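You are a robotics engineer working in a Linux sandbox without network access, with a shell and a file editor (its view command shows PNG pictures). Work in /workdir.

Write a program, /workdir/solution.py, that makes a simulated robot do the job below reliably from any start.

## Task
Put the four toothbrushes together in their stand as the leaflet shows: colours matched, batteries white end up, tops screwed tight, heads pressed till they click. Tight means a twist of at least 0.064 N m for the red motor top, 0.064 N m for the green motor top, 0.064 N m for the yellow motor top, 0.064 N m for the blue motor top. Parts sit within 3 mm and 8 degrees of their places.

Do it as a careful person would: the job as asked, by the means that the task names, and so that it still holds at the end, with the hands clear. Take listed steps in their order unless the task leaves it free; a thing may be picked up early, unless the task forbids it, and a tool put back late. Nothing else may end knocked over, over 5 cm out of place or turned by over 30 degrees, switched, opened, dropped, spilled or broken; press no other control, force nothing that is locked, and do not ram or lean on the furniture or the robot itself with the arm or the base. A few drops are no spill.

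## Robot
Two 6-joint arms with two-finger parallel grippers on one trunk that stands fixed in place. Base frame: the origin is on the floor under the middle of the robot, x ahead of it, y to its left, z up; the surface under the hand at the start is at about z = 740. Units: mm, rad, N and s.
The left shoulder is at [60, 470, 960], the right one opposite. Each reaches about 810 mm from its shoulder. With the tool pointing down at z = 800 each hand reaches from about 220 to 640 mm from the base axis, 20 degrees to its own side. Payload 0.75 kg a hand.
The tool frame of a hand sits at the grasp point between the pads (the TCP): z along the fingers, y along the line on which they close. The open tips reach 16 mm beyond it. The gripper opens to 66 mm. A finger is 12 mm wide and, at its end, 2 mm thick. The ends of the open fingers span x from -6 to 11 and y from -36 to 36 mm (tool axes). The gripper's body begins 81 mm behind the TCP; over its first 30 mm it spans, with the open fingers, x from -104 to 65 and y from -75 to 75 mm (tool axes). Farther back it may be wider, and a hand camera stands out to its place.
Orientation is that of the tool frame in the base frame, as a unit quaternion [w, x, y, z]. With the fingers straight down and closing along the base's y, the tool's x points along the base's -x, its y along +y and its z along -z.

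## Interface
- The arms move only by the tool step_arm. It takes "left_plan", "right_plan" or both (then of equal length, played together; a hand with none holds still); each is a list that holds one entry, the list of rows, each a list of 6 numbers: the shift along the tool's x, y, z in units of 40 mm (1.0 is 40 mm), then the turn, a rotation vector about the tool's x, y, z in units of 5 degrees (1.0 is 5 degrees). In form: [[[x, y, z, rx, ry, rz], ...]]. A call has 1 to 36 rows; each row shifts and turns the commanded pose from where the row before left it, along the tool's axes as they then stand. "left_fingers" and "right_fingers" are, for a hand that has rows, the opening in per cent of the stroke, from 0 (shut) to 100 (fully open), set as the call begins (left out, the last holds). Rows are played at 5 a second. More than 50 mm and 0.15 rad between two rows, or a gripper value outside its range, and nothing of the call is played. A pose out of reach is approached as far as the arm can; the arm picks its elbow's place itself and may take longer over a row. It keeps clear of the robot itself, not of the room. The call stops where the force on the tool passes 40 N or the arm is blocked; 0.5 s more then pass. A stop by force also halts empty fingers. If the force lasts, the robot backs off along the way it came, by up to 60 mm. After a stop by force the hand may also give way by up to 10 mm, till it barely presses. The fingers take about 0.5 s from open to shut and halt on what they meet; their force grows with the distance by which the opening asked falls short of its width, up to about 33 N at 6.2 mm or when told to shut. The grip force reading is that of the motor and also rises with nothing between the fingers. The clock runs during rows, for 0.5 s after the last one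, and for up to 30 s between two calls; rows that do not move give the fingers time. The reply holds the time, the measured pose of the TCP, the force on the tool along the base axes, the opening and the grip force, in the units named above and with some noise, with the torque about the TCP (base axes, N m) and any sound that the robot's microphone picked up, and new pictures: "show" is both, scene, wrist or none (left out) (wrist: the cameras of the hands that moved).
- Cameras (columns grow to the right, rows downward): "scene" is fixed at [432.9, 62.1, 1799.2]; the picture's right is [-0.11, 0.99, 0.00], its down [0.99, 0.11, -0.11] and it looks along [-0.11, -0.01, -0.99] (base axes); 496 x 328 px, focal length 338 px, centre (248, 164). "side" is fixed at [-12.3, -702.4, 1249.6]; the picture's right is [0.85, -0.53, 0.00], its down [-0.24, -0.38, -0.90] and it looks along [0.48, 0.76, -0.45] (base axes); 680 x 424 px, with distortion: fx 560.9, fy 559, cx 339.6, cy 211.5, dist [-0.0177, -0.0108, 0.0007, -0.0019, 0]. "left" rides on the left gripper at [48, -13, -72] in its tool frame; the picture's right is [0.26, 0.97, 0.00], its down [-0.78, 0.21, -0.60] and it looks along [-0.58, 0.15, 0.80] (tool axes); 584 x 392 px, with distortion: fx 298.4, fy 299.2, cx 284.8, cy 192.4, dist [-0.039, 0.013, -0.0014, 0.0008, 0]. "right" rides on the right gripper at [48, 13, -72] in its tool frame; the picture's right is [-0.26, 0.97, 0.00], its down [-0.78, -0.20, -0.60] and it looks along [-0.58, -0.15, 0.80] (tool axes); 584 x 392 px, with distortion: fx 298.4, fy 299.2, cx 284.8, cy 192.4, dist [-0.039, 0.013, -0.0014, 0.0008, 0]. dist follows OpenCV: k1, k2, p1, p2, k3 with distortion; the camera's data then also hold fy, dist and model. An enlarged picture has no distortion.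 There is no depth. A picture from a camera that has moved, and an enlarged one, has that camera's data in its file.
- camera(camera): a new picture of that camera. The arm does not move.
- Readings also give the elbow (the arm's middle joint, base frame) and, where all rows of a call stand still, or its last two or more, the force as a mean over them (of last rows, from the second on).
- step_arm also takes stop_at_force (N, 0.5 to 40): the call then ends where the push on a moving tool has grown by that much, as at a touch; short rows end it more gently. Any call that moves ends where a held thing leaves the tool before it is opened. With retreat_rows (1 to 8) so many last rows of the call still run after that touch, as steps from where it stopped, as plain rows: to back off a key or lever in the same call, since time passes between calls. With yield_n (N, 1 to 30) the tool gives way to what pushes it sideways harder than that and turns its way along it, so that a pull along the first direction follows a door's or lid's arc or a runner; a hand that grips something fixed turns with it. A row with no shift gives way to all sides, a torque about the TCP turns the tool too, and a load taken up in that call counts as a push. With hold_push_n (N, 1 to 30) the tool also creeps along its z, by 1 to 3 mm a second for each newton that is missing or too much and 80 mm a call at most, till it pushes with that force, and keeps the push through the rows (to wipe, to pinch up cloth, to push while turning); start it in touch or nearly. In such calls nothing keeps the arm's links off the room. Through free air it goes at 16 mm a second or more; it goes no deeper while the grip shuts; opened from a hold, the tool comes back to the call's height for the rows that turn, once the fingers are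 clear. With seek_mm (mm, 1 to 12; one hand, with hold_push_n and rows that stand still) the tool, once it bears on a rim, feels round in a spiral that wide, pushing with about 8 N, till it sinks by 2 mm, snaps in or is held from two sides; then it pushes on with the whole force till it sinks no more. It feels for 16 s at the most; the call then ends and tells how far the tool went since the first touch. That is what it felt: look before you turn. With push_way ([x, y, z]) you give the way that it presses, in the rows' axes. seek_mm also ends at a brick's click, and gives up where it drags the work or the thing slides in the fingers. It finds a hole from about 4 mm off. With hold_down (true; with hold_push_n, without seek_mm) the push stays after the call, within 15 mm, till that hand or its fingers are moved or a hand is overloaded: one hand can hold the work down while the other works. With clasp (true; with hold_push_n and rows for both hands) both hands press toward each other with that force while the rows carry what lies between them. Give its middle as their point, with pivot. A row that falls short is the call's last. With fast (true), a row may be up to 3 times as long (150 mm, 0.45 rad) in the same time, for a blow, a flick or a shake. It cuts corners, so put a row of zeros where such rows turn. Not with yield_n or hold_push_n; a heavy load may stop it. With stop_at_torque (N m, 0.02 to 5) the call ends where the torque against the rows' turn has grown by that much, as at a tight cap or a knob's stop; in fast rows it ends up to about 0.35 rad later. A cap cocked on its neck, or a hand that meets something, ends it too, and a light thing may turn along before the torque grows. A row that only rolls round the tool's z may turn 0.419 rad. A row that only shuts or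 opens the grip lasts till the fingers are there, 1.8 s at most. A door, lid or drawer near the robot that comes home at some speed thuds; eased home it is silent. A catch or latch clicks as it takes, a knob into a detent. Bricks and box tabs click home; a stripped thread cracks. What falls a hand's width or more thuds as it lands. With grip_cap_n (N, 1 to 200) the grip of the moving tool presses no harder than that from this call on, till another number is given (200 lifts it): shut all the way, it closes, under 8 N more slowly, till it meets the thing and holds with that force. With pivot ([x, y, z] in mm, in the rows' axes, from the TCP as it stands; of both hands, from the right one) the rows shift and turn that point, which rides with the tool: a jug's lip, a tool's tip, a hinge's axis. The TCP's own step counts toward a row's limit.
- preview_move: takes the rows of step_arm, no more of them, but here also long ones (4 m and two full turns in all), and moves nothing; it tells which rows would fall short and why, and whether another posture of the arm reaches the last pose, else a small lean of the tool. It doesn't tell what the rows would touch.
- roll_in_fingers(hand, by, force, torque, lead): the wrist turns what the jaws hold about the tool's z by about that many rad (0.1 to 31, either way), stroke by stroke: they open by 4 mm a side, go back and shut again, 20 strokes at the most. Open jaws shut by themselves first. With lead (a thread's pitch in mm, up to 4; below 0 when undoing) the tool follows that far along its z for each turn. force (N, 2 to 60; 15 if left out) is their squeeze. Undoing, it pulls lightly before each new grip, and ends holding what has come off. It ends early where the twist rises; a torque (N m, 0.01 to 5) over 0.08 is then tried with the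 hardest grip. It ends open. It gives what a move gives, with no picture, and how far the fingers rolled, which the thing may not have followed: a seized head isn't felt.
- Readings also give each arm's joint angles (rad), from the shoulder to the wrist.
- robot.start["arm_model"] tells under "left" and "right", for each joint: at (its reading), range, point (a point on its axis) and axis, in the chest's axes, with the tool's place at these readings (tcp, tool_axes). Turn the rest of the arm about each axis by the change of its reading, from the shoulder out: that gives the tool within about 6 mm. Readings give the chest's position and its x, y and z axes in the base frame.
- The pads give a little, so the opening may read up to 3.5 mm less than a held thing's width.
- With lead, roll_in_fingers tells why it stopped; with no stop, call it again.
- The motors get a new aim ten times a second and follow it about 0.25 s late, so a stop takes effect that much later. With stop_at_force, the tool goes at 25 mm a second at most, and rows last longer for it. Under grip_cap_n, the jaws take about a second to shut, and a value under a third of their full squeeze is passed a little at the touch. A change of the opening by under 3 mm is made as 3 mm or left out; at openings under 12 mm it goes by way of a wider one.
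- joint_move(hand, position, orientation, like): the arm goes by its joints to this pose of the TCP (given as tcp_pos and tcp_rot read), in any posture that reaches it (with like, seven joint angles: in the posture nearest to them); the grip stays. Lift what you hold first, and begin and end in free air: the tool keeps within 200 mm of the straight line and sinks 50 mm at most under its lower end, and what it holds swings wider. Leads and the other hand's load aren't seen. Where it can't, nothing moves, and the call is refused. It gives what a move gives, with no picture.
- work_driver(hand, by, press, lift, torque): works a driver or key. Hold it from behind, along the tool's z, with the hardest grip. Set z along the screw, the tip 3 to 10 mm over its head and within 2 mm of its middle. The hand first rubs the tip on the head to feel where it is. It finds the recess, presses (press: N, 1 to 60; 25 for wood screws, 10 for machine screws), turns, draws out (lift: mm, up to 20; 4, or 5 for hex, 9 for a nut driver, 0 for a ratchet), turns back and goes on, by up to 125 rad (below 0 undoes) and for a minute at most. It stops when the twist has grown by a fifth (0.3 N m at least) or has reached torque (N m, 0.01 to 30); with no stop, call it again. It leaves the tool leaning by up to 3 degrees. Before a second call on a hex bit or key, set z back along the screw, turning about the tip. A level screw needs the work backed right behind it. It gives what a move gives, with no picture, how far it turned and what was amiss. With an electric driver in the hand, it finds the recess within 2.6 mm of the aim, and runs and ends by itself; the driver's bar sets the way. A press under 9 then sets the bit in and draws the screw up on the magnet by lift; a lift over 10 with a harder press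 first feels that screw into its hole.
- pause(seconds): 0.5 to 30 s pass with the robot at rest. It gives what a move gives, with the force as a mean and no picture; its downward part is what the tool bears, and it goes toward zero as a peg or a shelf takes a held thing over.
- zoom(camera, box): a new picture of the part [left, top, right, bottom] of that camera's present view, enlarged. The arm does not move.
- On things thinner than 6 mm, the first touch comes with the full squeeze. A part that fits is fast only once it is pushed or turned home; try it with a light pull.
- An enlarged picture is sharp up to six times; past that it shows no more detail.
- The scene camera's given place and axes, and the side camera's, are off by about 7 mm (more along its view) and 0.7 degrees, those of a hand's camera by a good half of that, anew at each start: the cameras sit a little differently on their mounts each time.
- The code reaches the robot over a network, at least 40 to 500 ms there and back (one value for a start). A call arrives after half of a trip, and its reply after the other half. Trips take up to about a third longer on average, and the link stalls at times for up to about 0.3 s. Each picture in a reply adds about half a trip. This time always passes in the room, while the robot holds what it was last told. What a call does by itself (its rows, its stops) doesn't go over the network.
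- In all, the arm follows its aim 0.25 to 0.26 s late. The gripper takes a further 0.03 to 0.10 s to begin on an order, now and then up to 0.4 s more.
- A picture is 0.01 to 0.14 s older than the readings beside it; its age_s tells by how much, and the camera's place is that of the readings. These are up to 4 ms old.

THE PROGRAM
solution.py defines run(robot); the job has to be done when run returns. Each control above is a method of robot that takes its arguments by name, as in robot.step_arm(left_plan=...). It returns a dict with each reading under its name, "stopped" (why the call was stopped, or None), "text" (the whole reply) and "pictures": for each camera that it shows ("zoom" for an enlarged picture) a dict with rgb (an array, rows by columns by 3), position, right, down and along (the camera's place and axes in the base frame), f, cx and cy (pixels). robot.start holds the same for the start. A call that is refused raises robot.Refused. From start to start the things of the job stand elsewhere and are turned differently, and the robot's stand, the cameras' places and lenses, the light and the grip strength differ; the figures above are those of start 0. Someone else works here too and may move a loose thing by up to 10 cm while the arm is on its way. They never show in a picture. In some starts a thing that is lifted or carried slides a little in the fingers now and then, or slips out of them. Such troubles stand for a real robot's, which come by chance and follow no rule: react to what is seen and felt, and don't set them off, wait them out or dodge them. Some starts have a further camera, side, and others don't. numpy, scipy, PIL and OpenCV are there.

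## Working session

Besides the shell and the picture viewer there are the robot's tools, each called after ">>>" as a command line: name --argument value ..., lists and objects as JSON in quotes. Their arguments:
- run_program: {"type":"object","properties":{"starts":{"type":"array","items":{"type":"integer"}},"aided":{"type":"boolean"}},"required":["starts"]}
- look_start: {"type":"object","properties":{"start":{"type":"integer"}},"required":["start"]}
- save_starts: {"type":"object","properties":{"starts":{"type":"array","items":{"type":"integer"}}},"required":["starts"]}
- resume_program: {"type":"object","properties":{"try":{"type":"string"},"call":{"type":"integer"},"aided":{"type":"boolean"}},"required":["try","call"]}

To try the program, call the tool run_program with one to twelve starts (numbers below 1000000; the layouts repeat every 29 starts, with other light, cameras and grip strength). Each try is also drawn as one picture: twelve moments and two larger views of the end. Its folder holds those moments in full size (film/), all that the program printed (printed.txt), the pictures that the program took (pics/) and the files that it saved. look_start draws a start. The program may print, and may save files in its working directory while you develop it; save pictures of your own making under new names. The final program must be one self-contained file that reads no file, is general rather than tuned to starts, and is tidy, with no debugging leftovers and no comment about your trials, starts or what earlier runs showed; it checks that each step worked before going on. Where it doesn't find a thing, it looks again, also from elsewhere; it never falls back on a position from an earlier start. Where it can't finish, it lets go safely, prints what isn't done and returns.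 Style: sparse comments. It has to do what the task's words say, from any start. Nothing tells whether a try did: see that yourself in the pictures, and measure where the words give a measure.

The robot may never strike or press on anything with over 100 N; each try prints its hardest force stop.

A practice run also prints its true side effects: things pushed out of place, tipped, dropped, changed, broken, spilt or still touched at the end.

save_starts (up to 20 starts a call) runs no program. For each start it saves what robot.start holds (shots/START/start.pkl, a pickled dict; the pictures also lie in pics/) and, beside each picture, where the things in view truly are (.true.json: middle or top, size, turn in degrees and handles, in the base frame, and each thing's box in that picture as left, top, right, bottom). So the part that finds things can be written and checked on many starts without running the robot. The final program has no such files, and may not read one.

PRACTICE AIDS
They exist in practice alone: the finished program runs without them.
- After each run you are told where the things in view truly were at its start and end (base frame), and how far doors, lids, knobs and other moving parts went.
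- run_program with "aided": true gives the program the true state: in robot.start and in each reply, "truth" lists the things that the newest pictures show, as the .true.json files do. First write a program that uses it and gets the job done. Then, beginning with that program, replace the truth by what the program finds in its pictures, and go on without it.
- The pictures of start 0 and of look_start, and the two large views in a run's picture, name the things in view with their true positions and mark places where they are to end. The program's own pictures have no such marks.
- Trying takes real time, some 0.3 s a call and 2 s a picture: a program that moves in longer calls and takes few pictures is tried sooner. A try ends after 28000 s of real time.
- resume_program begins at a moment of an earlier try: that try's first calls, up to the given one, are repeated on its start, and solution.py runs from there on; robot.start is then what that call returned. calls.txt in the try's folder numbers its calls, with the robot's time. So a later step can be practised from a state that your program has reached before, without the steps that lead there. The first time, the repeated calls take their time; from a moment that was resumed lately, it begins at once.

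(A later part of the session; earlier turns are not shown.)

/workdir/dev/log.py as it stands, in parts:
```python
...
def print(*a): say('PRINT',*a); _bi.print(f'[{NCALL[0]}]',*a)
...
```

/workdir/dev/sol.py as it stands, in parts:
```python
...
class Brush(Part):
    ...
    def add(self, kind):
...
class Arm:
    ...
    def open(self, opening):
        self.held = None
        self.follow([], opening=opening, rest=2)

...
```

```bash
cd /workdir && cat > dev/names.py <<'EOF'
import ast,sys,builtins,symtable,dis,types
src=open(sys.argv[1]).read()
code=compile(src,'x','exec')
ns={}
exec(code,ns)
used=set();attrs=set()
def walk(c):
    for i in dis.get_instructions(c):
        if i.opname in('LOAD_GLOBAL','LOAD_NAME'):
            used.add(i.argval)
            if i.argval not in ns and not hasattr(builtins,i.argval) and i.opname=='LOAD_GLOBAL': print('undefined',i.argval,'in',c.co_name)
        if i.opname in('LOAD_ATTR','LOAD_METHOD'): attrs.add(i.argval)
    for k in c.co_consts:
        if isinstance(k,types.CodeType): walk(k)
walk(code)
print('unused globals',[n for n in ns if n not in used and not n.startswith('__') and n!='run'])
for n,v in ns.items():
    if isinstance(v,type) and v.__module__=='builtins' or isinstance(v,type) and v.__module__ is None:
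        u=[m for m in vars(v) if not m.startswith('__') and m not in attrs]
        if u: print('unused in',n,u)
t=ast.parse(src)
stored={n.attr for n in ast.walk(t) if isinstance(n,ast.Attribute) and isinstance(n.ctx,ast.Store)}|{n.name for n in ast.walk(t) if isinstance(n,ast.FunctionDef)}
import numpy as np,cv2
from scipy.spatial.transform import Rotation
ok=set(dir(np))|set(dir(np.zeros(1)))|set(dir(cv2))|set(dir(list))|set(dir(dict))|set(dir(str))|set(dir(np.linalg))|set(dir(Rotation))|set(dir(set))
print('unknown attrs',sorted(a for a in attrs if a not in stored and a not in ok))
print('long lines',sum(len(l)>120 for l in src.split('\n')), 'lines',src.count('\n'))
EOF
python3 dev/names.py dev/sol.py; cat dev/log.py
```

```text
unused globals ['angle']
unknown attrs ['BACK', 'CELL', 'CORNER', 'HALF', 'HIGH', 'Refused', 'SIZE', '_replace', 'arm', 'final', 'give', 'goal', 'poses', 'start', 'sweep']
long lines 3 lines 1998
import pickle as _pk, os as _os, time as _time, sys as _sys, builtins as _bi, traceback as _tb
np.set_printoptions(precision=1,suppress=True,linewidth=220)
START=int(_os.getcwd().split('start')[-1].split('_')[0])
_logf=open('log.pkl','wb'); _txt=open('log.txt','w'); NCALL=[0]; _t0=_time.time(); NOW=[0]; LAST={}; DEPTH=[0]; JOB=[None]; TRUTH={}
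import types as _ty
_m=_ty.ModuleType('sol'); _sys.modules['sol']=_m
for _k,_v in list(globals().items()):
    if isinstance(_v,type) and _v.__module__==__name__: _v.__module__='sol'; setattr(_m,_k,_v)
def rec(kind,**d): _pk.dump(dict(kind=kind,n=NCALL[0],**d),_logf); _logf.flush()
def _f(x):
    if isinstance(x,(float,np.floating)): return f'{x:.2f}'
    if isinstance(x,Arm): return x.side
    return str(x)
def say(*a): _bi.print(f'[{NCALL[0]} {NOW[0]:.0f}s]'+' '*DEPTH[0],*map(_f,a),file=_txt,flush=True)
def print(*a): say('PRINT',*a); _bi.print(f'[{NCALL[0]}]',*a)
_call=Link.call
def _logged(self,control,**kw):
    r=_call(self,control,**kw); NCALL[0]+=1; NOW[0]=r.get('time_s',NOW[0])
    f=sorted(_os.listdir('pics'),key=lambda n:(int(n.split('_')[0]),n))[-1] if r['pictures'] else None
    for p in r['pictures'].values(): p['file']=LAST['file']='pics/'+f
    rec('call',name=control,kw=kw,r={k:v for k,v in r.items() if k!='pictures'},file=f,wall=_time.time()-_t0)
    for t in r.get('truth') or []: TRUTH[t['name']]=t
    LAST['truth']=r.get('truth') or LAST.get('truth',[])
    extra=[x[:150] for x in r['text'].split('\n') if not x.startswith(('left_','right_','time_s','chest','left joints','right joints','pictures','truth'))]
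    if control not in('zoom','camera') and extra: say('>',extra)
    return r
Link.call=_logged
def _wrap(cls,name,before=None,after=None):
    f=getattr(cls,name)
    def g(self,*a,**k):
        s=before(self,*a,**k) if before else None; DEPTH[0]+=1
        try: r=f(self,*a,**k)
        except Trouble as e: say('!!',name,e); raise
        finally: DEPTH[0]-=1
        if after: after(self,r,s,*a,**k)
        return r
    setattr(cls,name,g)
_vi=View.__init__
def _view_init(self,picture,gains): _vi(self,picture,gains); self.file=picture.get('file')
View.__init__=_view_init
def keep(tag,v,parts,**k):
    rec('fit',tag=tag,file=v.file,T=v.T,gains=v.gains,hidden=np.packbits(v.hidden>0),parts=[copy(p) for p in parts if p is not None and p.solids],**k)
def _hv(self,v,pred,arm,*a,**k):
    d=twist(pred,v.T,arm.T[:3,3]); LAST['view']=v
    rec('view',file=v.file,side=arm.side,T=v.T,pred=pred,located=v.located,gains=v.gains,tool=arm.T,read=arm.read,width=arm.reading('gripper_width'),camera=arm.camera,fix=arm.fix)
    say('view',v.file[5:-4],'innov' if v.located else 'unlocated',*([d[:3],'nudge',arm.nudge] if v.located else []))
_wrap(Eyes,'hand_view',lambda s,arm,*a,**k:arm.camera_at(arm.read)[0],_hv)
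_wrap(Eyes,'close_up',None,lambda s,r,*a,**k:LAST.update(close=r))
_fit=fit_part
def fit_part(part,*a,**k):
    r=_fit(part,*a,**k); LAST.setdefault('shares',[]).append(round(float(r),2)); return r
def shares(): return LAST.pop('shares',[])
def tilt(p): return round(angle(p.axis,UP)/DEG)
def gdesc(G): return round(np.arctan2(-G[2,0],-G[2,2])/DEG)
def near_truth(p):
    c=[t for t in LAST.get('truth',[]) if p.kind in t['name'] and (p.kind in('battery','head') or p.colour in t['name'])]
    if not c: return ''
    t=min(c,key=lambda t:norm(t['centre']-p.middle)); return f"TRUE {t['centre']} t{t['tilt']} y{t['yaw']}"
def snapshot(job):
    d={k:v for k,v in job.__dict__.items()}; link=job.link; rb,rd=link.robot,link.readings; link.robot=link.readings=None
    _pk.dump(d,open(f'state_{NCALL[0]}.pkl','wb')); link.robot,link.readings=rb,rd
def _mount(s,kind,brush,*a): JOB[0]=s; say('=== MOUNT',kind,brush); snapshot(s)
_wrap(Job,'mount',_mount)
for _n in('run_down','tighten'): _wrap(Job,_n,lambda s,b,n=_n:(say('===',n,b),JOB.__setitem__(0,s),snapshot(s)))
for _n in('let_go','put_away','set_down','insert'): _wrap(Job,_n,lambda s,*a,n=_n,**k:say(n))
_wrap(Job,'survey',lambda s:say('survey'),lambda s,r,_:(shares(),say('found',len(s.world.parts),'of',len(s.loose),*[f'{p}{p.middle.round().astype(int)}t{tilt(p)}' for p in s.world.parts]),rec('world',world=s.world)))
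_wrap(Planner,'plan',None,lambda s,m,*a:say('plan',s.part,m.arm,'cost',m.cost,'take',gdesc(m.take),'give',gdesc(m.give),'open',m.opening,'tip s',apply(m.take,16*UP)[2],'' if m.final else f'STAGE {m.goal[:3,3]} {m.goal[:3,2]}'))
_wrap(Job,'measure',lambda s,arm,p,v:(p.middle,shares()),lambda s,r,o,arm,p,v:(say('measure',p,r,'moved',p.middle-o[0],'tilt',tilt(p),'nudge',arm.nudge,shares()[:8],near_truth(p)),keep('measure',LAST['close'],[p],truth=near_truth(p))))
_wrap(Job,'refind',None,lambda s,r,_,p,v,rad,*a:say('refind',p,r,p.middle) if rad>50 or not r else None)
def _sh(s,r,o,arm,vs,*a):
    say('held','foot',arm.held.point(0)-o[0][:3,3],'turn',log_rot(arm.held.T[:3,:3]@o[0][:3,:3].T)/DEG,shares())
    for v in vs: keep('held',v,[arm.held,*(a[0] if a else [])])
_wrap(Job,'see_held',lambda s,arm,c,*a:(arm.held.T,shares()),_sh)
_wrap(Job,'align',lambda s,arm,v,*a:(v.eye.copy(),shares()),lambda s,r,o,arm,v,b,h:say('align',arm,v.eye-o[0],shares()) if b.solids else None)
_wrap(Job,'watch',None,lambda s,v,o,spy,t,*a,**k:say('watch',spy,'from',(v.eye-t).round()))
_wrap(Job,'inspect',lambda s,*a:shares(),lambda s,r,o,arm,b,p:(say('inspect',p,r,p.point(0)-b.foot-SEAT[p.kind]*UP,log_rot(p.T[:3,:3])/DEG,shares(),near_truth(p)),keep('inspect',LAST['close'],[p,b])))
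_wrap(Job,'top_height',lambda s,*a:shares(),lambda s,r,o,h,t:(say('top z',r,shares(),near_truth(t)),keep('topz',LAST['close'],[t])))
_wrap(Arm,'settle',lambda s,T,*a,**k:NCALL[0],lambda s,r,o,T,*a,**k:say('settle',s.foot(T)-s.foot(s.T),'n',NCALL[0]-o,'bend',s.q[2]-.19))
def _bd(s,r,T,force,path=(),**k):
    say('bear',force,k.get('seek_mm',''),'moved',s.T[:3,3]-T[:3,3],*(['foot',s.held.point(0)-min((b.foot for b in JOB[0].world.brushes.values()),key=lambda f:norm(f-s.held.point(0)))] if s.held else []),'F',s.reading('wrist_force'),'Tq',s.reading('wrist_torque'))
_wrap(Arm,'bear_down',lambda s,*a,**k:s.T,_bd)
_wrap(Arm,'press',lambda s,f:s.T,lambda s,r,T,f:say('press',r,s.T[:3,3]-T[:3,3]))
_wrap(Arm,'close',None,lambda s,r,*a:say('closed',s.reading('gripper_width'),s.reading('grip_force')))
_ps=plan_hold
def plan_hold(*a):
    h,G,s=_ps(*a); say('hold',h,gdesc(G),G[2,3],'turn',gdesc(s.poses[0]),s.sweep/DEG,s.cost); return h,G,s
_run=run; _init=Job.__init__; RESUME=(open('/workdir/tmp/resume.txt').read().split() if _os.path.exists('/workdir/tmp/resume.txt') else None)
def run(robot):
    if robot.start['time_s']>0:
        def init(self,robot):
            self.__dict__.update(_pk.load(open(RESUME[0],'rb'))); self.link.robot,self.link.readings=robot,robot.start; NCALL[0]=int(RESUME[0].split('_')[-1][:-4])
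        Job.__init__=init; Job.calibrate=lambda s:None
    try: _run(robot)
    except Exception: say(_tb.format_exc()); raise
    finally: say('END wall',_time.time()-_t0,'cpu',_time.process_time())
```

```bash
cd /workdir && cat src/50_finding.py
```

```text
# ---------------------------------------------------------------- finding things

def grid(x, y, spacing):
    return np.mgrid[x[0]:x[1]:spacing, y[0]:y[1]:spacing, 0:1].reshape(3, -1).T


def around(point, radius, spacing):
    return grid(*(point[:2, None] + [-radius, radius]), spacing)


class Evidence:
    """The colours that some views show beside the things that are known."""

    def __init__(self, views, known=()):
        self.views, self.free, self.layers = views, [], {}
        for view in views:
            mask = view.hidden.copy()
            for thing in known:
                thing.paint(view, mask, 1)
            self.free.append(np.float32(mask == 0))

    def share(self, name, middles, offsets, normals=None):
        """For each middle, the share of the points around it that are seen in a colour."""
        total = np.zeros((len(middles), 2))
        for k, view in enumerate(self.views):
            inside = np.flatnonzero(view.frames(view.project(middles), -view.f * norm(offsets).max() / 300))
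            if (k, name) not in self.layers:
                self.layers[k, name] = cv2.merge([self.free[k] * view.map(name), self.free[k]])
            for chunk in np.array_split(inside, len(inside) // 20000 + 1) if len(inside) else ():
                v = (np.float32((middles[chunk] - view.eye) @ view.T[:3, :3])[:, None]
                     + np.float32(offsets @ view.T[:3, :3]))
                uv = v[..., :2] * (view.f / np.maximum(v[..., 2:], 1)) + view.centre
                seen = cv2.remap(self.layers[k, name], np.float32(uv), None, cv2.INTER_NEAREST)
                weight = np.ones(seen.shape[:2]) if normals is None else 2 * ramp(
                    unit(view.eye - middles[chunk]) @ normals.T, 0.1, 0.4)
                total[chunk] += (weight[:, None] @ seen)[:, 0] / len(offsets)
        return total[:, 0] / (total[:, 1] + 0.15 * np.sqrt(len(self.views)) + len(self.views) / 30)


class Leaflet:
    """The leaflet that leans back behind the mat; its pose is that of its lower edge."""
    HALF, BACK, HIGH = 210, 145, 262

    def __init__(self, views, stand):
        evidence, best = Evidence(views, [stand]), -1
        spots = apply(stand.T, grid((125, 300), (-250, 250), 5)) + (TABLE + 5) * UP
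        slope = unit([self.BACK, 0, self.HIGH])
        for yaw in np.arange(-20, 21, 4) * DEG:
            R = stand.T[:3, :3] @ rot_z(yaw)
            inner, outer = (np.array([y * EY + d * slope for y in np.linspace(-190, 190, 7)] + [
                side * (self.HALF - d) * EY + t * slope for side in (-1, 1) for t in (20, 60, 110, 170)]) @ R.T
                for d in (6, -12))
            score = evidence.share('light', spots, inner) - evidence.share('light', spots, outer)
            if score.max() > best:
                best, self.T = score.max(), pose(R, spots[score.argmax()])

    def distance(self, X):
        L = apply(inv(self.T), X)
        return np.max([L @ unit([-self.HIGH, 0, self.BACK]), np.abs(L[..., 1]) - self.HALF,
                       L[..., 2] - self.HIGH, -L[..., 0]], 0) - 4

    def paint(self, view, mask, grow=0):
        if apply(inv(self.T), view.eye) @ [-self.HIGH, 0, self.BACK] < 0:
            view.paint(mask, apply(self.T, [[t * self.BACK, y * self.HALF, t * self.HIGH]
                                            for t in (0, 1) for y in (-1, 1)]), grow)


def cloth_outline(view):
    """The patches in the colours of the towel and the shirt that are too large to be parts."""
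    mask = np.uint8(cv2.blur(view.map('towel') + view.map('shirt'), (7, 7)) > 0.4) & (view.hidden == 0)
    outline = np.zeros_like(mask)
    for contour in cv2.findContours(mask, cv2.RETR_EXTERNAL, cv2.CHAIN_APPROX_SIMPLE)[0]:
        scale = view.f / view.depth(view.cast(contour.mean((0, 1)), MAT + 30))
        if cv2.contourArea(contour) > 1500 * scale ** 2:
            patch = cv2.drawContours(np.zeros_like(mask), [contour], 0, 1, -1)
            cut = not view.shows(contour[:, 0] + np.array([[[4, 4]], [[-4, -4]]]), 0).all()
            if distance_transform_edt(patch).max() > (20 if cut else 30) * scale:
                outline |= cv2.dilate(patch, np.ones((5, 5), np.uint8))
    return outline


class Cloths:
    """The space that the towel and the shirt take up, carved from their outlines."""
    CELL, CORNER, SIZE = 8, np.array([150, -700, TABLE + 4]), (88, 184, 24)

    def __init__(self, views):
        X = self.CORNER + self.CELL * np.moveaxis(np.indices(self.SIZE), 0, -1)
        shown, seen, towel = np.zeros((3,) + self.SIZE)
        for view in views:
            uv, outline = view.project(X), cloth_outline(view)
            visible = view.shows(uv)
            shown, seen = shown + visible * view.at(outline, uv), seen + visible
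            towel += visible * view.at(view.map('towel') - view.map('shirt'), uv)
            view.hidden |= outline
        solid = np.cumprod((shown > 0.6 * seen) & (X[..., 2] < TABLE + np.where(towel > 0, 105, 40)), 2)
        solid[-1, -1, -1] = 1
        self.field = self.CELL * distance_transform_edt(1 - solid)

    def distance(self, X):
        cells = np.clip(np.round((X - self.CORNER) / self.CELL), 0, np.subtract(self.SIZE, 1)).astype(int)
        return self.field[cells[..., 0], cells[..., 1], cells[..., 2]]


def rests(kind):
    """The ways in which a part can rest, and how likely each is."""
    yaws = rot_z(np.arange(0, 360, 15) * DEG)
    lying = yaws @ rot_y(np.pi / 2)
    ways = {'head': [(yaws[::2], 1)] + [(lying[::2] @ rot_z(a * DEG), 0.6) for a in (0, 110, 250)],
            'ring': [(yaws[:1], 1), (lying[:12:2], 0.85), (yaws[::2] @ rot_y(50 * DEG), 0.8)],
            'top': [(yaws[:1], 1), (lying, 1)]}.get(kind, [(yaws[:1], 1), (lying, 1), ([DOWN], 0.7)])
    return [(R, odds) for group, odds in ways for R in group]


def guesses(part, evidence, spots, stand):
    """Poses of rest at the spots that explain the colours in the views, the best first."""
    X, normals, names = part.surface()
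    found, likely, hull = [], {}, part.hull()
    spots = spots + np.outer(stand.ground(spots), UP)
    for R, odds in rests(part.kind):
        low, high = (hull @ R[2]).min(), (hull @ R[2]).max()
        # the lower flank of a standing part mirrors the table
        true_colour = (X @ R[2] > low + 0.4 * (high - low)) | (names == 'light') | (high - low < 40)
        key = X[true_colour & (names == part.colour)].mean(0)
        height = key @ R[2] - low
        level = round(height / 4)
        if level not in likely:
            out = np.vstack([circle(0, 1, count=4)[0], [UP] if height < 20 else np.zeros((0, 3))])
            score = evidence.share(part.colour, spots + height * UP, 4 * out, out)
            best = np.argsort(-score)[:300]
            likely[level] = spots[best[score[best] > 0.1]]
        middles, score = likely[level] + height * UP, 1
        for name in set(names):
            own = true_colour & (names == name)
            share = evidence.share(name, middles, (X[own] - key) @ R.T, normals[own] @ R.T)
            score = score * share ** (1 if name == part.colour else 0.5)
        found += [(odds * score[k], odds, pose(R, middles[k] - R @ key)) for k in np.argsort(-score)[:25]]
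    return sorted(found, key=lambda guess: -guess[0])


def resting(part, shift, lift):
    """What is known of a part that rests somewhere near its present pose."""
    lean = 0.3 if abs(part.axis[2]) > 0.99 else 8
    return certainty([shift, shift, lift, lean, lean, 15])


def search(kind, colour, views, spots, stand, others, known=()):
    """The part that the views show best at one of the spots, or None."""
    evidence = Evidence(views, [stand, *others, *known])
    best, tried = (None, 0.1), []
    for score, odds, T in guesses(Part(kind, colour, np.eye(4)), evidence, spots, stand):
        part = Part(kind, colour, T)
        if len(tried) == (6 if kind != 'ring' else 10) or np.sqrt(score * odds) < best[1]:
            break
        if any(norm(part.middle - p) < 12 and part.axis @ a > 0.85 for p, a in tried):
            continue
        tried.append((part.middle, part.axis))
        sharp = [view.f / norm(view.eye - part.middle) * view.shows(view.project(part.hull())).mean() ** 2
                 for view in views]
        clear = [views[k] for k in np.argsort(sharp)[::-1][:4] if sharp[k] > 0.1]
        share = fit_part(part, clear, resting(part, 5, 2), (5, 3, 2, 1.2), others)
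        if np.sqrt(score * odds) * share > best[1]:
            best = (part, np.sqrt(score * odds) * share)
    return best[0]


def slides(arm, views, others):
    """Poses between the fingers that explain the colours in the views, the best first."""
    part, evidence, found = arm.held, Evidence(views, others), []
    X, normals, names = part.surface()
    X, pad = X - part.length / 2 * UP, apply(arm.T, 9 * UP)
    for tip in np.arange(-96, 97, 12) * DEG:
        R = arm.T[:3, :3] @ rot_y(tip) @ arm.hold[:3, :3]
        reach = np.array([WIDTH[part.kind] / 2 + 3, part.length / 2 + 6])
        steps = grid(*np.c_[-reach, reach], 2.5)
        middles = pad + steps[:, :2] @ [np.cross(arm.T[:3, 1], R[:, 2]), R[:, 2]]
        score = np.prod([evidence.share(name, middles, X[names == name] @ R.T, normals[names == name] @ R.T)
                         for name in set(names)], 0)
        found += [(score[k], pose(R, middles[k] - part.length / 2 * R[:, 2])) for k in np.argsort(-score)[[0, 6]]]
    return [T for _, T in sorted(found, key=lambda guess: -guess[0])[:8]]
```

>>> run_program --starts '[5,0,6,1]' --aided true

```text
start 5: the program ran to its end; ended at 1953 s after 781 calls; force stops 1, the hardest at 40 N; side effects: none; picture: runs/030_start5/film.png
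truly, at the start (base frame, mm): red brush handle middle [455.0, 293.0, 790.0], turned -90.0 degrees; purple battery middle [390.0, 351.0, 775.0], turned 71.0 degrees; red name ring middle [329.0, 187.0, 754.0], turned 79.0 degrees; green brush handle middle [584.0, 336.0, 780.0], turned 56.0 degrees; purple battery middle [355.0, 275.0, 775.0], turned -173.0 degrees; green name ring middle [290.0, 342.0, 744.0], turned 89.0 degrees; yellow brush handle middle [568.0, -181.0, 780.0], turned -109.0 degrees; purple battery middle [338.0, -2.0, 775.0], turned -130.0 degrees; yellow name ring middle [413.0, -185.0, 754.0], turned -3.0 degrees; blue brush handle middle [594.0, -229.0, 780.0], turned 161.0 degrees; purple battery middle [421.0, -230.0, 775.0], turned 78.0 degrees; blue name ring middle [398.0, -278.0, 744.0], turned -32.0 degrees; red motor top middle [486.0, 422.0, 753.0], turned 89.0 degrees; white brush head middle [513.0, 233.0, 784.0], turned -90.0 degrees; green motor top middle [455.0, 233.0, 790.0], turned -90.0 degrees; white brush head middle [513.0, 293.0, 784.0], turned -90.0 degrees
truly, at the end (base frame, mm): red brush handle middle [436.0, 149.0, 798.0], turned 167.0 degrees; purple battery middle [437.0, 149.0, 821.0], turned -64.0 degrees; red name ring middle [436.0, 149.0, 889.0], turned 92.0 degrees; green brush handle middle [437.0, 89.0, 798.0], turned -144.0 degrees; purple battery middle [437.0, 89.0, 821.0], turned 57.0 degrees; green name ring middle [437.0, 89.0, 889.0], turned -153.0 degrees; yellow brush handle middle [438.0, 26.0, 798.0], turned -148.0 degrees; purple battery middle [438.0, 26.0, 821.0], turned 131.0 degrees; yellow name ring middle [438.0, 26.0, 889.0], turned -114.0 degrees; blue brush handle middle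 [438.0, -36.0, 798.0], turned -33.0 degrees; purple battery middle [439.0, -36.0, 821.0], turned 176.0 degrees; blue name ring middle [439.0, -36.0, 889.0], turned -78.0 degrees; red motor top middle [436.0, 149.0, 868.0], turned -118.0 degrees; white brush head middle [514.0, 233.0, 784.0], turned -90.0 degrees; green motor top middle [437.0, 89.0, 868.0], turned -138.0 degrees; white brush head middle [514.0, 293.0, 784.0], turned -90.0 degrees
[301] Trying again: stopped in row 3 (right hand): the force on the tool passed its limit at 40 N (the readings are from after the stop); the commanded pose is now the measured one.
[324] Trying again: the blue top is not tight.
[705] Trying again: the head has slid too far in the fingers.
[727] Trying again: the fingers did not close on the part.
[740] Trying again: the fingers did not close on the part.
[753] Trying again: the fingers did not close on the part.
[766] Trying again: the fingers did not close on the part.
[779] Giving up: the fingers did not close on the part.
[780] Stopped: a step failed every time.
[780] Not done on the blue brush: head.
[780] Not done on the yellow brush: head.
[780] Not done on the green brush: head.
[780] Not done on the red brush: head.

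start 0: the program ran to its end; ended at 3089 s after 1101 calls; force stops 0; side effects: none; picture: runs/030_start0/film.png
truly, at the start (base frame, mm): red brush handle middle [608.0, 299.0, 780.0], turned 82.0 degrees; purple battery middle [399.0, 305.0, 775.0], turned 27.0 degrees; red name ring middle [344.0, 148.0, 754.0], turned -23.0 degrees; green brush handle middle [510.0, 325.0, 790.0], turned -52.0 degrees; purple battery middle [350.0, 21.0, 775.0], turned 140.0 degrees; green name ring middle [347.0, 319.0, 754.0], turned 96.0 degrees; yellow brush handle middle [451.0, -252.0, 790.0], turned 2.0 degrees; purple battery middle [407.0, -212.0, 775.0], turned 81.0 degrees; yellow name ring middle [308.0, -177.0, 754.0], turned 86.0 degrees; blue brush handle middle [589.0, -293.0, 780.0], turned -51.0 degrees; purple battery middle [315.0, 66.0, 775.0], turned -60.0 degrees; blue name ring middle [345.0, -204.0, 754.0], turned 136.0 degrees; red motor top middle [540.0, 276.0, 763.0], turned -84.0 degrees; white brush head middle [513.0, 183.0, 784.0], turned -90.0 degrees; green motor top middle [624.0, 259.0, 753.0], turned 42.0 degrees; white brush head middle [513.0, 243.0, 784.0], turned -90.0 degrees
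truly, at the end (base frame, mm): red brush handle middle [435.0, 101.0, 798.0], turned -50.0 degrees; red name ring middle [435.0, 101.0, 889.0], turned -72.0 degrees; green brush handle middle [387.0, 466.0, 753.0], turned -97.0 degrees; purple battery middle [436.0, -23.0, 821.0], turned 107.0 degrees; yellow brush handle middle [436.0, -23.0, 798.0], turned -171.0 degrees; purple battery middle [435.0, -86.0, 821.0], turned -39.0 degrees; yellow name ring middle [437.0, -23.0, 889.0], turned -125.0 degrees; blue brush handle middle [436.0, -85.0, 798.0], turned -171.0 degrees; blue name ring middle [435.0, -85.0, 889.0], turned 3.0 degrees; red motor top middle [435.0, 101.0, 868.0], turned -27.0 degrees; white brush head middle [257.0, 480.0, 755.0], turned 84.0 degrees; green motor top middle [318.0, 474.0, 753.0], turned -96.0 degrees; white brush head middle [433.0, 101.0, 927.0], turned -89.0 degrees; yellow motor top middle [436.0, -23.0, 868.0], turned 92.0 degrees; white brush head middle [514.0, -167.0, 784.0], turned -90.0 degrees; blue motor top middle [436.0, -85.0, 868.0], turned 121.0 degrees
[563] Trying again: the yellow top is not seen in the fingers.
[856] Trying again: the head is not seen in the fingers.
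[906] Trying again: the head is not seen in the fingers.
[944] Trying again: the head is not in its place.
[1012] Trying again: the head is not seen in the fingers.
[1042] Trying again: the head is not where it was.
[1069] Trying again: the head is not where it was.
[1096] Giving up: the head is not where it was.
[1100] Stopped: a step failed every time.
[1100] Not done on the yellow brush: head.
[1100] Not done on the green brush: head.

start 6: the program ran to its end; ended at 1895 s after 737 calls; force stops 0; side effects: none; picture: runs/030_start6/film.png
truly, at the start (base frame, mm): red brush handle middle [613.0, 262.0, 780.0], turned 166.0 degrees; purple battery middle [362.0, -53.0, 775.0], turned -99.0 degrees; red name ring middle [439.0, 298.0, 754.0], turned -101.0 degrees; green brush handle middle [526.0, 297.0, 790.0], turned -123.0 degrees; purple battery middle [387.0, 176.0, 775.0], turned 63.0 degrees; green name ring middle [439.0, 340.0, 749.0], turned 25.0 degrees; yellow brush handle middle [637.0, -286.0, 780.0], turned -45.0 degrees; purple battery middle [363.0, -11.0, 775.0], turned -97.0 degrees; yellow name ring middle [360.0, -225.0, 754.0], turned -55.0 degrees; blue brush handle middle [505.0, -287.0, 790.0], turned -90.0 degrees; purple battery middle [321.0, 17.0, 747.0], turned 93.0 degrees; blue name ring middle [488.0, -241.0, 754.0], turned -140.0 degrees; red motor top middle [614.0, 313.0, 753.0], turned -87.0 degrees; white brush head middle [563.0, 183.0, 784.0], turned -90.0 degrees; green motor top middle [504.0, 194.0, 763.0], turned 93.0 degrees; white brush head middle [563.0, 243.0, 784.0], turned -90.0 degrees
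truly, at the end (base frame, mm): red brush handle middle [487.0, 102.0, 798.0], turned -15.0 degrees; red name ring middle [440.0, 298.0, 754.0], turned -101.0 degrees; green brush handle middle [487.0, 40.0, 798.0], turned -125.0 degrees; green name ring middle [440.0, 341.0, 749.0], turned 36.0 degrees; yellow brush handle middle [486.0, -23.0, 798.0], turned -11.0 degrees; yellow name ring middle [361.0, -225.0, 754.0], turned -55.0 degrees; blue brush handle middle [486.0, -86.0, 798.0], turned 154.0 degrees; blue name ring middle [489.0, -241.0, 754.0], turned -140.0 degrees; red motor top middle [487.0, 102.0, 868.0], turned 46.0 degrees; white brush head middle [564.0, 183.0, 784.0], turned -90.0 degrees; green motor top middle [487.0, 40.0, 868.0], turned 165.0 degrees; white brush head middle [564.0, 243.0, 784.0], turned -90.0 degrees; yellow motor top middle [462.0, -19.0, 870.0], turned -157.0 degrees; white brush head middle [564.0, -167.0, 784.0], turned -90.0 degrees; blue motor top middle [486.0, -86.0, 868.0], turned 142.0 degrees; white brush head middle [564.0, -227.0, 784.0], turned -90.0 degrees
[204] Trying again: stopped in row 4 (left hand): the held thing left the tool; the commanded pose is now the measured one.
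[461] Trying again: the red top is not tight.
[696] Trying again: the yellow top is not in its place.
[737] Trying again: there is no way to take the yellow top.
[737] Trying again: there is no way to take the yellow top.
[737] Trying again: there is no way to take the yellow top.
[737] Trying again: there is no way to take the yellow top.
[737] Giving up: there is no way to take the yellow top.
[737] Stopped: a step failed every time.
[737] Not done on the blue brush: ring, head.
[737] Not done on the yellow brush: top, ring, head.
[737] Not done on the green brush: ring, head.
[737] Not done on the red brush: ring, head.

start 1: the program ran to its end; ended at 202 s after 76 calls; force stops 0; side effects: none; picture: runs/030_start1/film.png
truly, at the start (base frame, mm): red brush handle middle [498.0, 380.0, 753.0], turned 4.0 degrees; purple battery middle [324.0, 37.0, 747.0], turned 89.0 degrees; red name ring middle [492.0, 204.0, 754.0], turned 158.0 degrees; green brush handle middle [576.0, 293.0, 790.0], turned -52.0 degrees; purple battery middle [346.0, 168.0, 765.0], turned 32.0 degrees; green name ring middle [462.0, 297.0, 754.0], turned 63.0 degrees; yellow brush handle middle [632.0, -300.0, 780.0], turned -44.0 degrees; purple battery middle [389.0, -25.0, 775.0], turned -143.0 degrees; yellow name ring middle [346.0, -60.0, 744.0], turned -91.0 degrees; blue brush handle middle [526.0, -302.0, 790.0], turned 180.0 degrees; purple battery middle [326.0, -202.0, 747.0], turned 92.0 degrees; blue name ring middle [466.0, -201.0, 754.0], turned -90.0 degrees; red motor top middle [635.0, 315.0, 753.0], turned 135.0 degrees; white brush head middle [563.0, 183.0, 784.0], turned -90.0 degrees; green motor top middle [639.0, 258.0, 753.0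], turned -59.0 degrees; white brush head middle [563.0, 243.0, 784.0], turned -90.0 degrees
truly, at the end (base frame, mm): red brush handle middle [498.0, 380.0, 753.0], turned 4.0 degrees; purple battery middle [324.0, 37.0, 747.0], turned 89.0 degrees; red name ring middle [492.0, 204.0, 754.0], turned 158.0 degrees; green brush handle middle [576.0, 293.0, 790.0], turned -52.0 degrees; purple battery middle [346.0, 168.0, 765.0], turned 32.0 degrees; green name ring middle [462.0, 297.0, 754.0], turned 63.0 degrees; yellow brush handle middle [632.0, -300.0, 780.0], turned -44.0 degrees; purple battery middle [389.0, -25.0, 775.0], turned -143.0 degrees; yellow name ring middle [346.0, -60.0, 744.0], turned -91.0 degrees; blue brush handle middle [484.0, -84.0, 798.0], turned -157.0 degrees; purple battery middle [326.0, -202.0, 747.0], turned 92.0 degrees; blue name ring middle [466.0, -201.0, 754.0], turned -90.0 degrees; red motor top middle [635.0, 315.0, 753.0], turned 135.0 degrees; white brush head middle [563.0, 183.0, 784.0], turned -90.0 degrees; green motor top middle [639.0, 258.0, 753.0], turned -59.0 degrees; white brush head middle [563.0, 243.0, 784.0], turned -90.0 degrees
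[70] Trying again: stopped in row 19 (left hand): the arm was blocked; the commanded pose is now the measured one.
[71] Trying again: stopped in row 3 (left hand): the arm was blocked; the commanded pose is now the measured one.
[72] Trying again: stopped in row 3 (left hand): the arm was blocked; the commanded pose is now the measured one.
[73] Trying again: stopped in row 3 (left hand): the arm was blocked; the commanded pose is now the measured one.
[74] Trying again: stopped in row 3 (left hand): the arm was blocked; the commanded pose is now the measured one.
[75] Giving up: stopped in row 3 (left hand): the arm was blocked; the commanded pose is now the measured one.
[75] Stopped: a step failed every time.
[75] Not done on the blue brush: battery, top, ring, head.
[75] Not done on the yellow brush: handle, battery, top, ring, head.
[75] Not done on the green brush: handle, battery, top, ring, head.
[75] Not done on the red brush: handle, battery, top, ring, head.
```

```bash
cd /workdir && for s in 5 0 6 1; do tail -1 runs/030_start$s/log.txt; done; W=210 ./lv 030_start5 225 345 'view\|plan'
```

```text
[781 1953s] END wall 5128.35 cpu 134.55
[1101 3088s] END wall 9330.48 cpu 175.79
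[737 1890s] END wall 5165.01 cpu 172.43
[76 202s] END wall 285.06 cpu 31.94
[225 552s]   settle [-0.1 -0.6 -1. ] n 3 bend 0.81
[228 557s]   bear 2.50  moved [  0.4  -1.  -27.9] foot [ 0.5 -0.6 51.3] F [3.8, -3.3, 12.3] Tq [0.31, 0.19, 0.07]
[231 560s]   align right [ 0.3 -0.2 -0.2] [0.74]
[233 571s]   watch left from [ 14. 186.  43.]
[234 571s]   align left [-0.2 -2.4 -1.1] [0.76]
[234 571s]  inspect battery True [ 0.2 -0.1  0.1] [-0.1  0.2  0.3] [0.67, 0.24, 0.09, 0.23] TRUE [434.0, 27.0, 821.0] t0 y-124.0
[234 571s] === MOUNT top blue brush
[237 584s]  measure blue top True moved [-1.2 -1.2 -0. ] tilt 0 nudge [-0.1 -0.4 -0.1] [0.87, 0.88, 0.31, 0.87, 0.46, 0.88, 0.88, 0.9] 
[240 590s]  settle [ 0.6 -0.2  1.6] n 2 bend 1.25
[241 591s]  settle [ 0.3 -0.5  1.2] n 1 bend 1.25
[242 592s]  closed 24.80 22.70
[243 594s]  insert
[245 603s]   watch left from [ 17. 186.  40.]
[246 603s]   align left [ 0.2  0.2 -0.1] [0.61]
[246 603s]   align right [-0.1 -0.5 -0.1] [0.68]
[246 603s]   held foot [0.7 0.3 0. ] turn [-0.3  0.  -0. ] [0.77]
[249 606s]   align left [ 0.5 -0.6 -0.6] [0.59]
[249 606s]   align right [-0.4  0.7  0. ] [0.65]
[249 606s]   held foot [-0.1 -0.6 -0.6] turn [-0.5  0.5 -0. ] [0.83]
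[253 612s]   settle [0.2 2.1 2.9] n 4 bend 0.90
[255 615s]   bear 2.50  moved [-0.8  0.1 -0.1] foot [-0.1  0.7 79.3] F [1.9, 2.9, 7.0] Tq [-0.12, 0.11, 0.0]
[256 632s]    > ['the right tool went since the first touch: [2.8, 3.6, -3.0]']
[256 632s]   bear 4 3 moved [ 3.1  3.9 -2.9] foot [ 3.5  4.7 76.5] F [6.6, 6.1, 11.9] Tq [-0.25, 0.11, 0.03]
[259 636s]   align left [ 0.5 -3.5 -1.4] [0.45]
[259 636s]  inspect blue top True [-0.  -3.   4.3] [-1.5  0.1  0.7] [0.45, 0.81, 0.32, 0.23] 
[259 636s] === run_down blue brush
[262 650s]  settle [ 1.  -0.1  2.7] n 1 bend 0.58
[263 652s]  closed 25.40 23.10
[265 662s]  bear 3  moved [ 0.7 -1.2 -1.7] F [-4.0, -4.8, 2.8] Tq [0.27, -0.19, 0.02]
[269 675s]  settle [ 1.4 -0.3  0.5] n 1 bend 0.56
[270 677s]  closed 24.80 23.30
[272 687s]  bear 3  moved [ 1.7 -0.1 -0.8] F [3.4, 2.3, 11.7] Tq [-0.43, 0.28, 0.03]
[276 700s]  settle [-0.7 -0.2 -0.9] n 1 bend 0.57
[277 702s]  closed 24.80 22.70
[280 713s]  bear 3  moved [ 0.7 -0.1 -2.6] F [4.0, 4.5, 7.6] Tq [-0.35, 0.23, 0.03]
[285 728s]  settle [-0.8 -0.8  3.9] n 2 bend 0.56
[286 729s]  closed 24.80 23.00
[288 740s]  bear 3  moved [ 1.2  1.3 -1.2] F [4.4, 4.3, 15.5] Tq [-0.4, 0.44, 0.1]
[290 744s] === tighten blue brush
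[290 744s]  hold left 80 59.74 turn 0 300.00 3.56
[295 765s]  settle [0.1 0.8 0.1] n 3 bend 1.40
[296 767s]  settle [0.3 0.5 0.9] n 1 bend 1.33
[297 768s]  closed 25.10 23.10
[298 768s]  top z 830.32 [0.51] 
[301 780s]   > ['stops so far: 1, the hardest at 40 N', 'stopped in row 3 (right hand): the force on the tool passed its limit at 40 N (the readings are from after the stop); the commanded pose is now the me']
[301 780s]   !! settle stopped in row 3 (right hand): the force on the tool passed its limit at 40 N (the readings are from after the stop); the commanded pose is now the measured one
[301 780s]  !! tighten stopped in row 3 (right hand): the force on the tool passed its limit at 40 N (the readings are from after the stop); the commanded pose is now the measured one
[301 780s] PRINT Trying again: stopped in row 3 (right hand): the force on the tool passed its limit at 40 N (the readings are from after the stop); the commanded pose is now the measured one.
[301 780s] let_go
[302 781s]  > ['stops so far: 1, the hardest at 40 N']
[303 783s]  > ['stops so far: 1, the hardest at 40 N']
[304 784s]  > ['stops so far: 1, the hardest at 40 N']
[304 784s] === tighten blue brush
[304 784s]  hold left 80 59.74 turn 0 300.00 3.58
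[305 796s]  > ['stops so far: 1, the hardest at 40 N']
[306 798s]  > ['stops so far: 1, the hardest at 40 N']
[307 800s]   > ['stops so far: 1, the hardest at 40 N']
[308 801s]   > ['stops so far: 1, the hardest at 40 N']
[309 802s]   > ['stops so far: 1, the hardest at 40 N']
[309 802s]  settle [ 0.2  0.4 -0.5] n 3 bend 1.40
[310 803s]   > ['stops so far: 1, the hardest at 40 N']
[310 803s]  settle [ 0.7  0.2 -0.3] n 1 bend 1.33
[311 805s]   > ['stops so far: 1, the hardest at 40 N']
[311 805s]  closed 25.10 22.80
[312 805s]  top z 830.31 [0.52] 
[313 813s]  > ['stops so far: 1, the hardest at 40 N']
[314 815s]   > ['stops so far: 1, the hardest at 40 N']
[315 816s]   > ['stops so far: 1, the hardest at 40 N']
[315 816s]  settle [0.3 0.  0.2] n 2 bend 0.58
[316 818s]   > ['stops so far: 1, the hardest at 40 N']
[316 818s]  closed 24.80 13.10
[317 819s]   > ['stops so far: 1, the hardest at 40 N']
[318 824s]   > ['stops so far: 1, the hardest at 40 N', 'stopped in row 26 (right hand): the held thing left the tool; the commanded pose is now the measured one']
[318 824s]  bear 3  moved [ 1.5 -8.7  2.6] F [-6.6, -8.4, -1.6] Tq [0.14, -0.22, 0.0]
[319 826s]  > ['stops so far: 1, the hardest at 40 N']
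[320 826s]  top z 832.35 [0.54] 
[321 828s]  > ['stops so far: 1, the hardest at 40 N']
[322 832s]  > ['stops so far: 1, the hardest at 40 N']
[323 834s]  > ['stops so far: 1, the hardest at 40 N']
[324 836s]  > ['stops so far: 1, the hardest at 40 N']
[324 836s]  !! tighten the blue top is not tight
[324 836s] PRINT Trying again: the blue top is not tight.
[324 836s] let_go
[324 836s] === tighten blue brush
[324 836s]  hold left 80 59.74 turn 0 300.00 3.59
[325 842s]  > ['stops so far: 1, the hardest at 40 N']
[326 844s]   > ['stops so far: 1, the hardest at 40 N']
[327 845s]   > ['stops so far: 1, the hardest at 40 N']
[327 845s]  settle [-1.   0.6 -0.2] n 2 bend 1.40
[328 847s]   > ['stops so far: 1, the hardest at 40 N']
[328 847s]  settle [-0.7 -0.  -0.5] n 1 bend 1.33
[329 848s]   > ['stops so far: 1, the hardest at 40 N']
[329 848s]  closed 24.80 23.60
[330 848s]  top z 830.29 [0.52] 
[331 856s]  > ['stops so far: 1, the hardest at 40 N']
[332 858s]   > ['stops so far: 1, the hardest at 40 N']
[333 859s]   > ['stops so far: 1, the hardest at 40 N']
[333 859s]  settle [-0.1 -0.1 -0.5] n 2 bend 0.56
[334 861s]   > ['stops so far: 1, the hardest at 40 N']
[334 861s]  closed 24.80 13.70
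[335 862s]   > ['stops so far: 1, the hardest at 40 N']
[336 870s]   > ['stops so far: 1, the hardest at 40 N']
[337 872s]   > ['stops so far: 1, the hardest at 40 N']
[337 872s]  bear 3  moved [ 0.7 -1.9 -5.1] F [-8.4, -12.6, -0.6] Tq [0.16, -0.17, 0.32]
[338 874s]  > ['stops so far: 1, the hardest at 40 N']
[339 874s]  top z 830.53 [0.51] 
[340 876s]  > ['stops so far: 1, the hardest at 40 N']
[341 882s]  > ['stops so far: 1, the hardest at 40 N']
[342 884s]  > ['stops so far: 1, the hardest at 40 N']
[343 885s]  > ['stops so far: 1, the hardest at 40 N']
[343 885s] === MOUNT top red brush
[344 894s]  > ['stops so far: 1, the hardest at 40 N']
[345 894s]  measure red top True moved [-2.  -2.6 -0.9] tilt 90 nudge [0.  0.  0.1] [0.92, 0.92, 0.44, 0.58, 0.68, 0.92, 0.91, 0.14] TRUE [486.0, 422.0, 753.0] t91 y89.0
```

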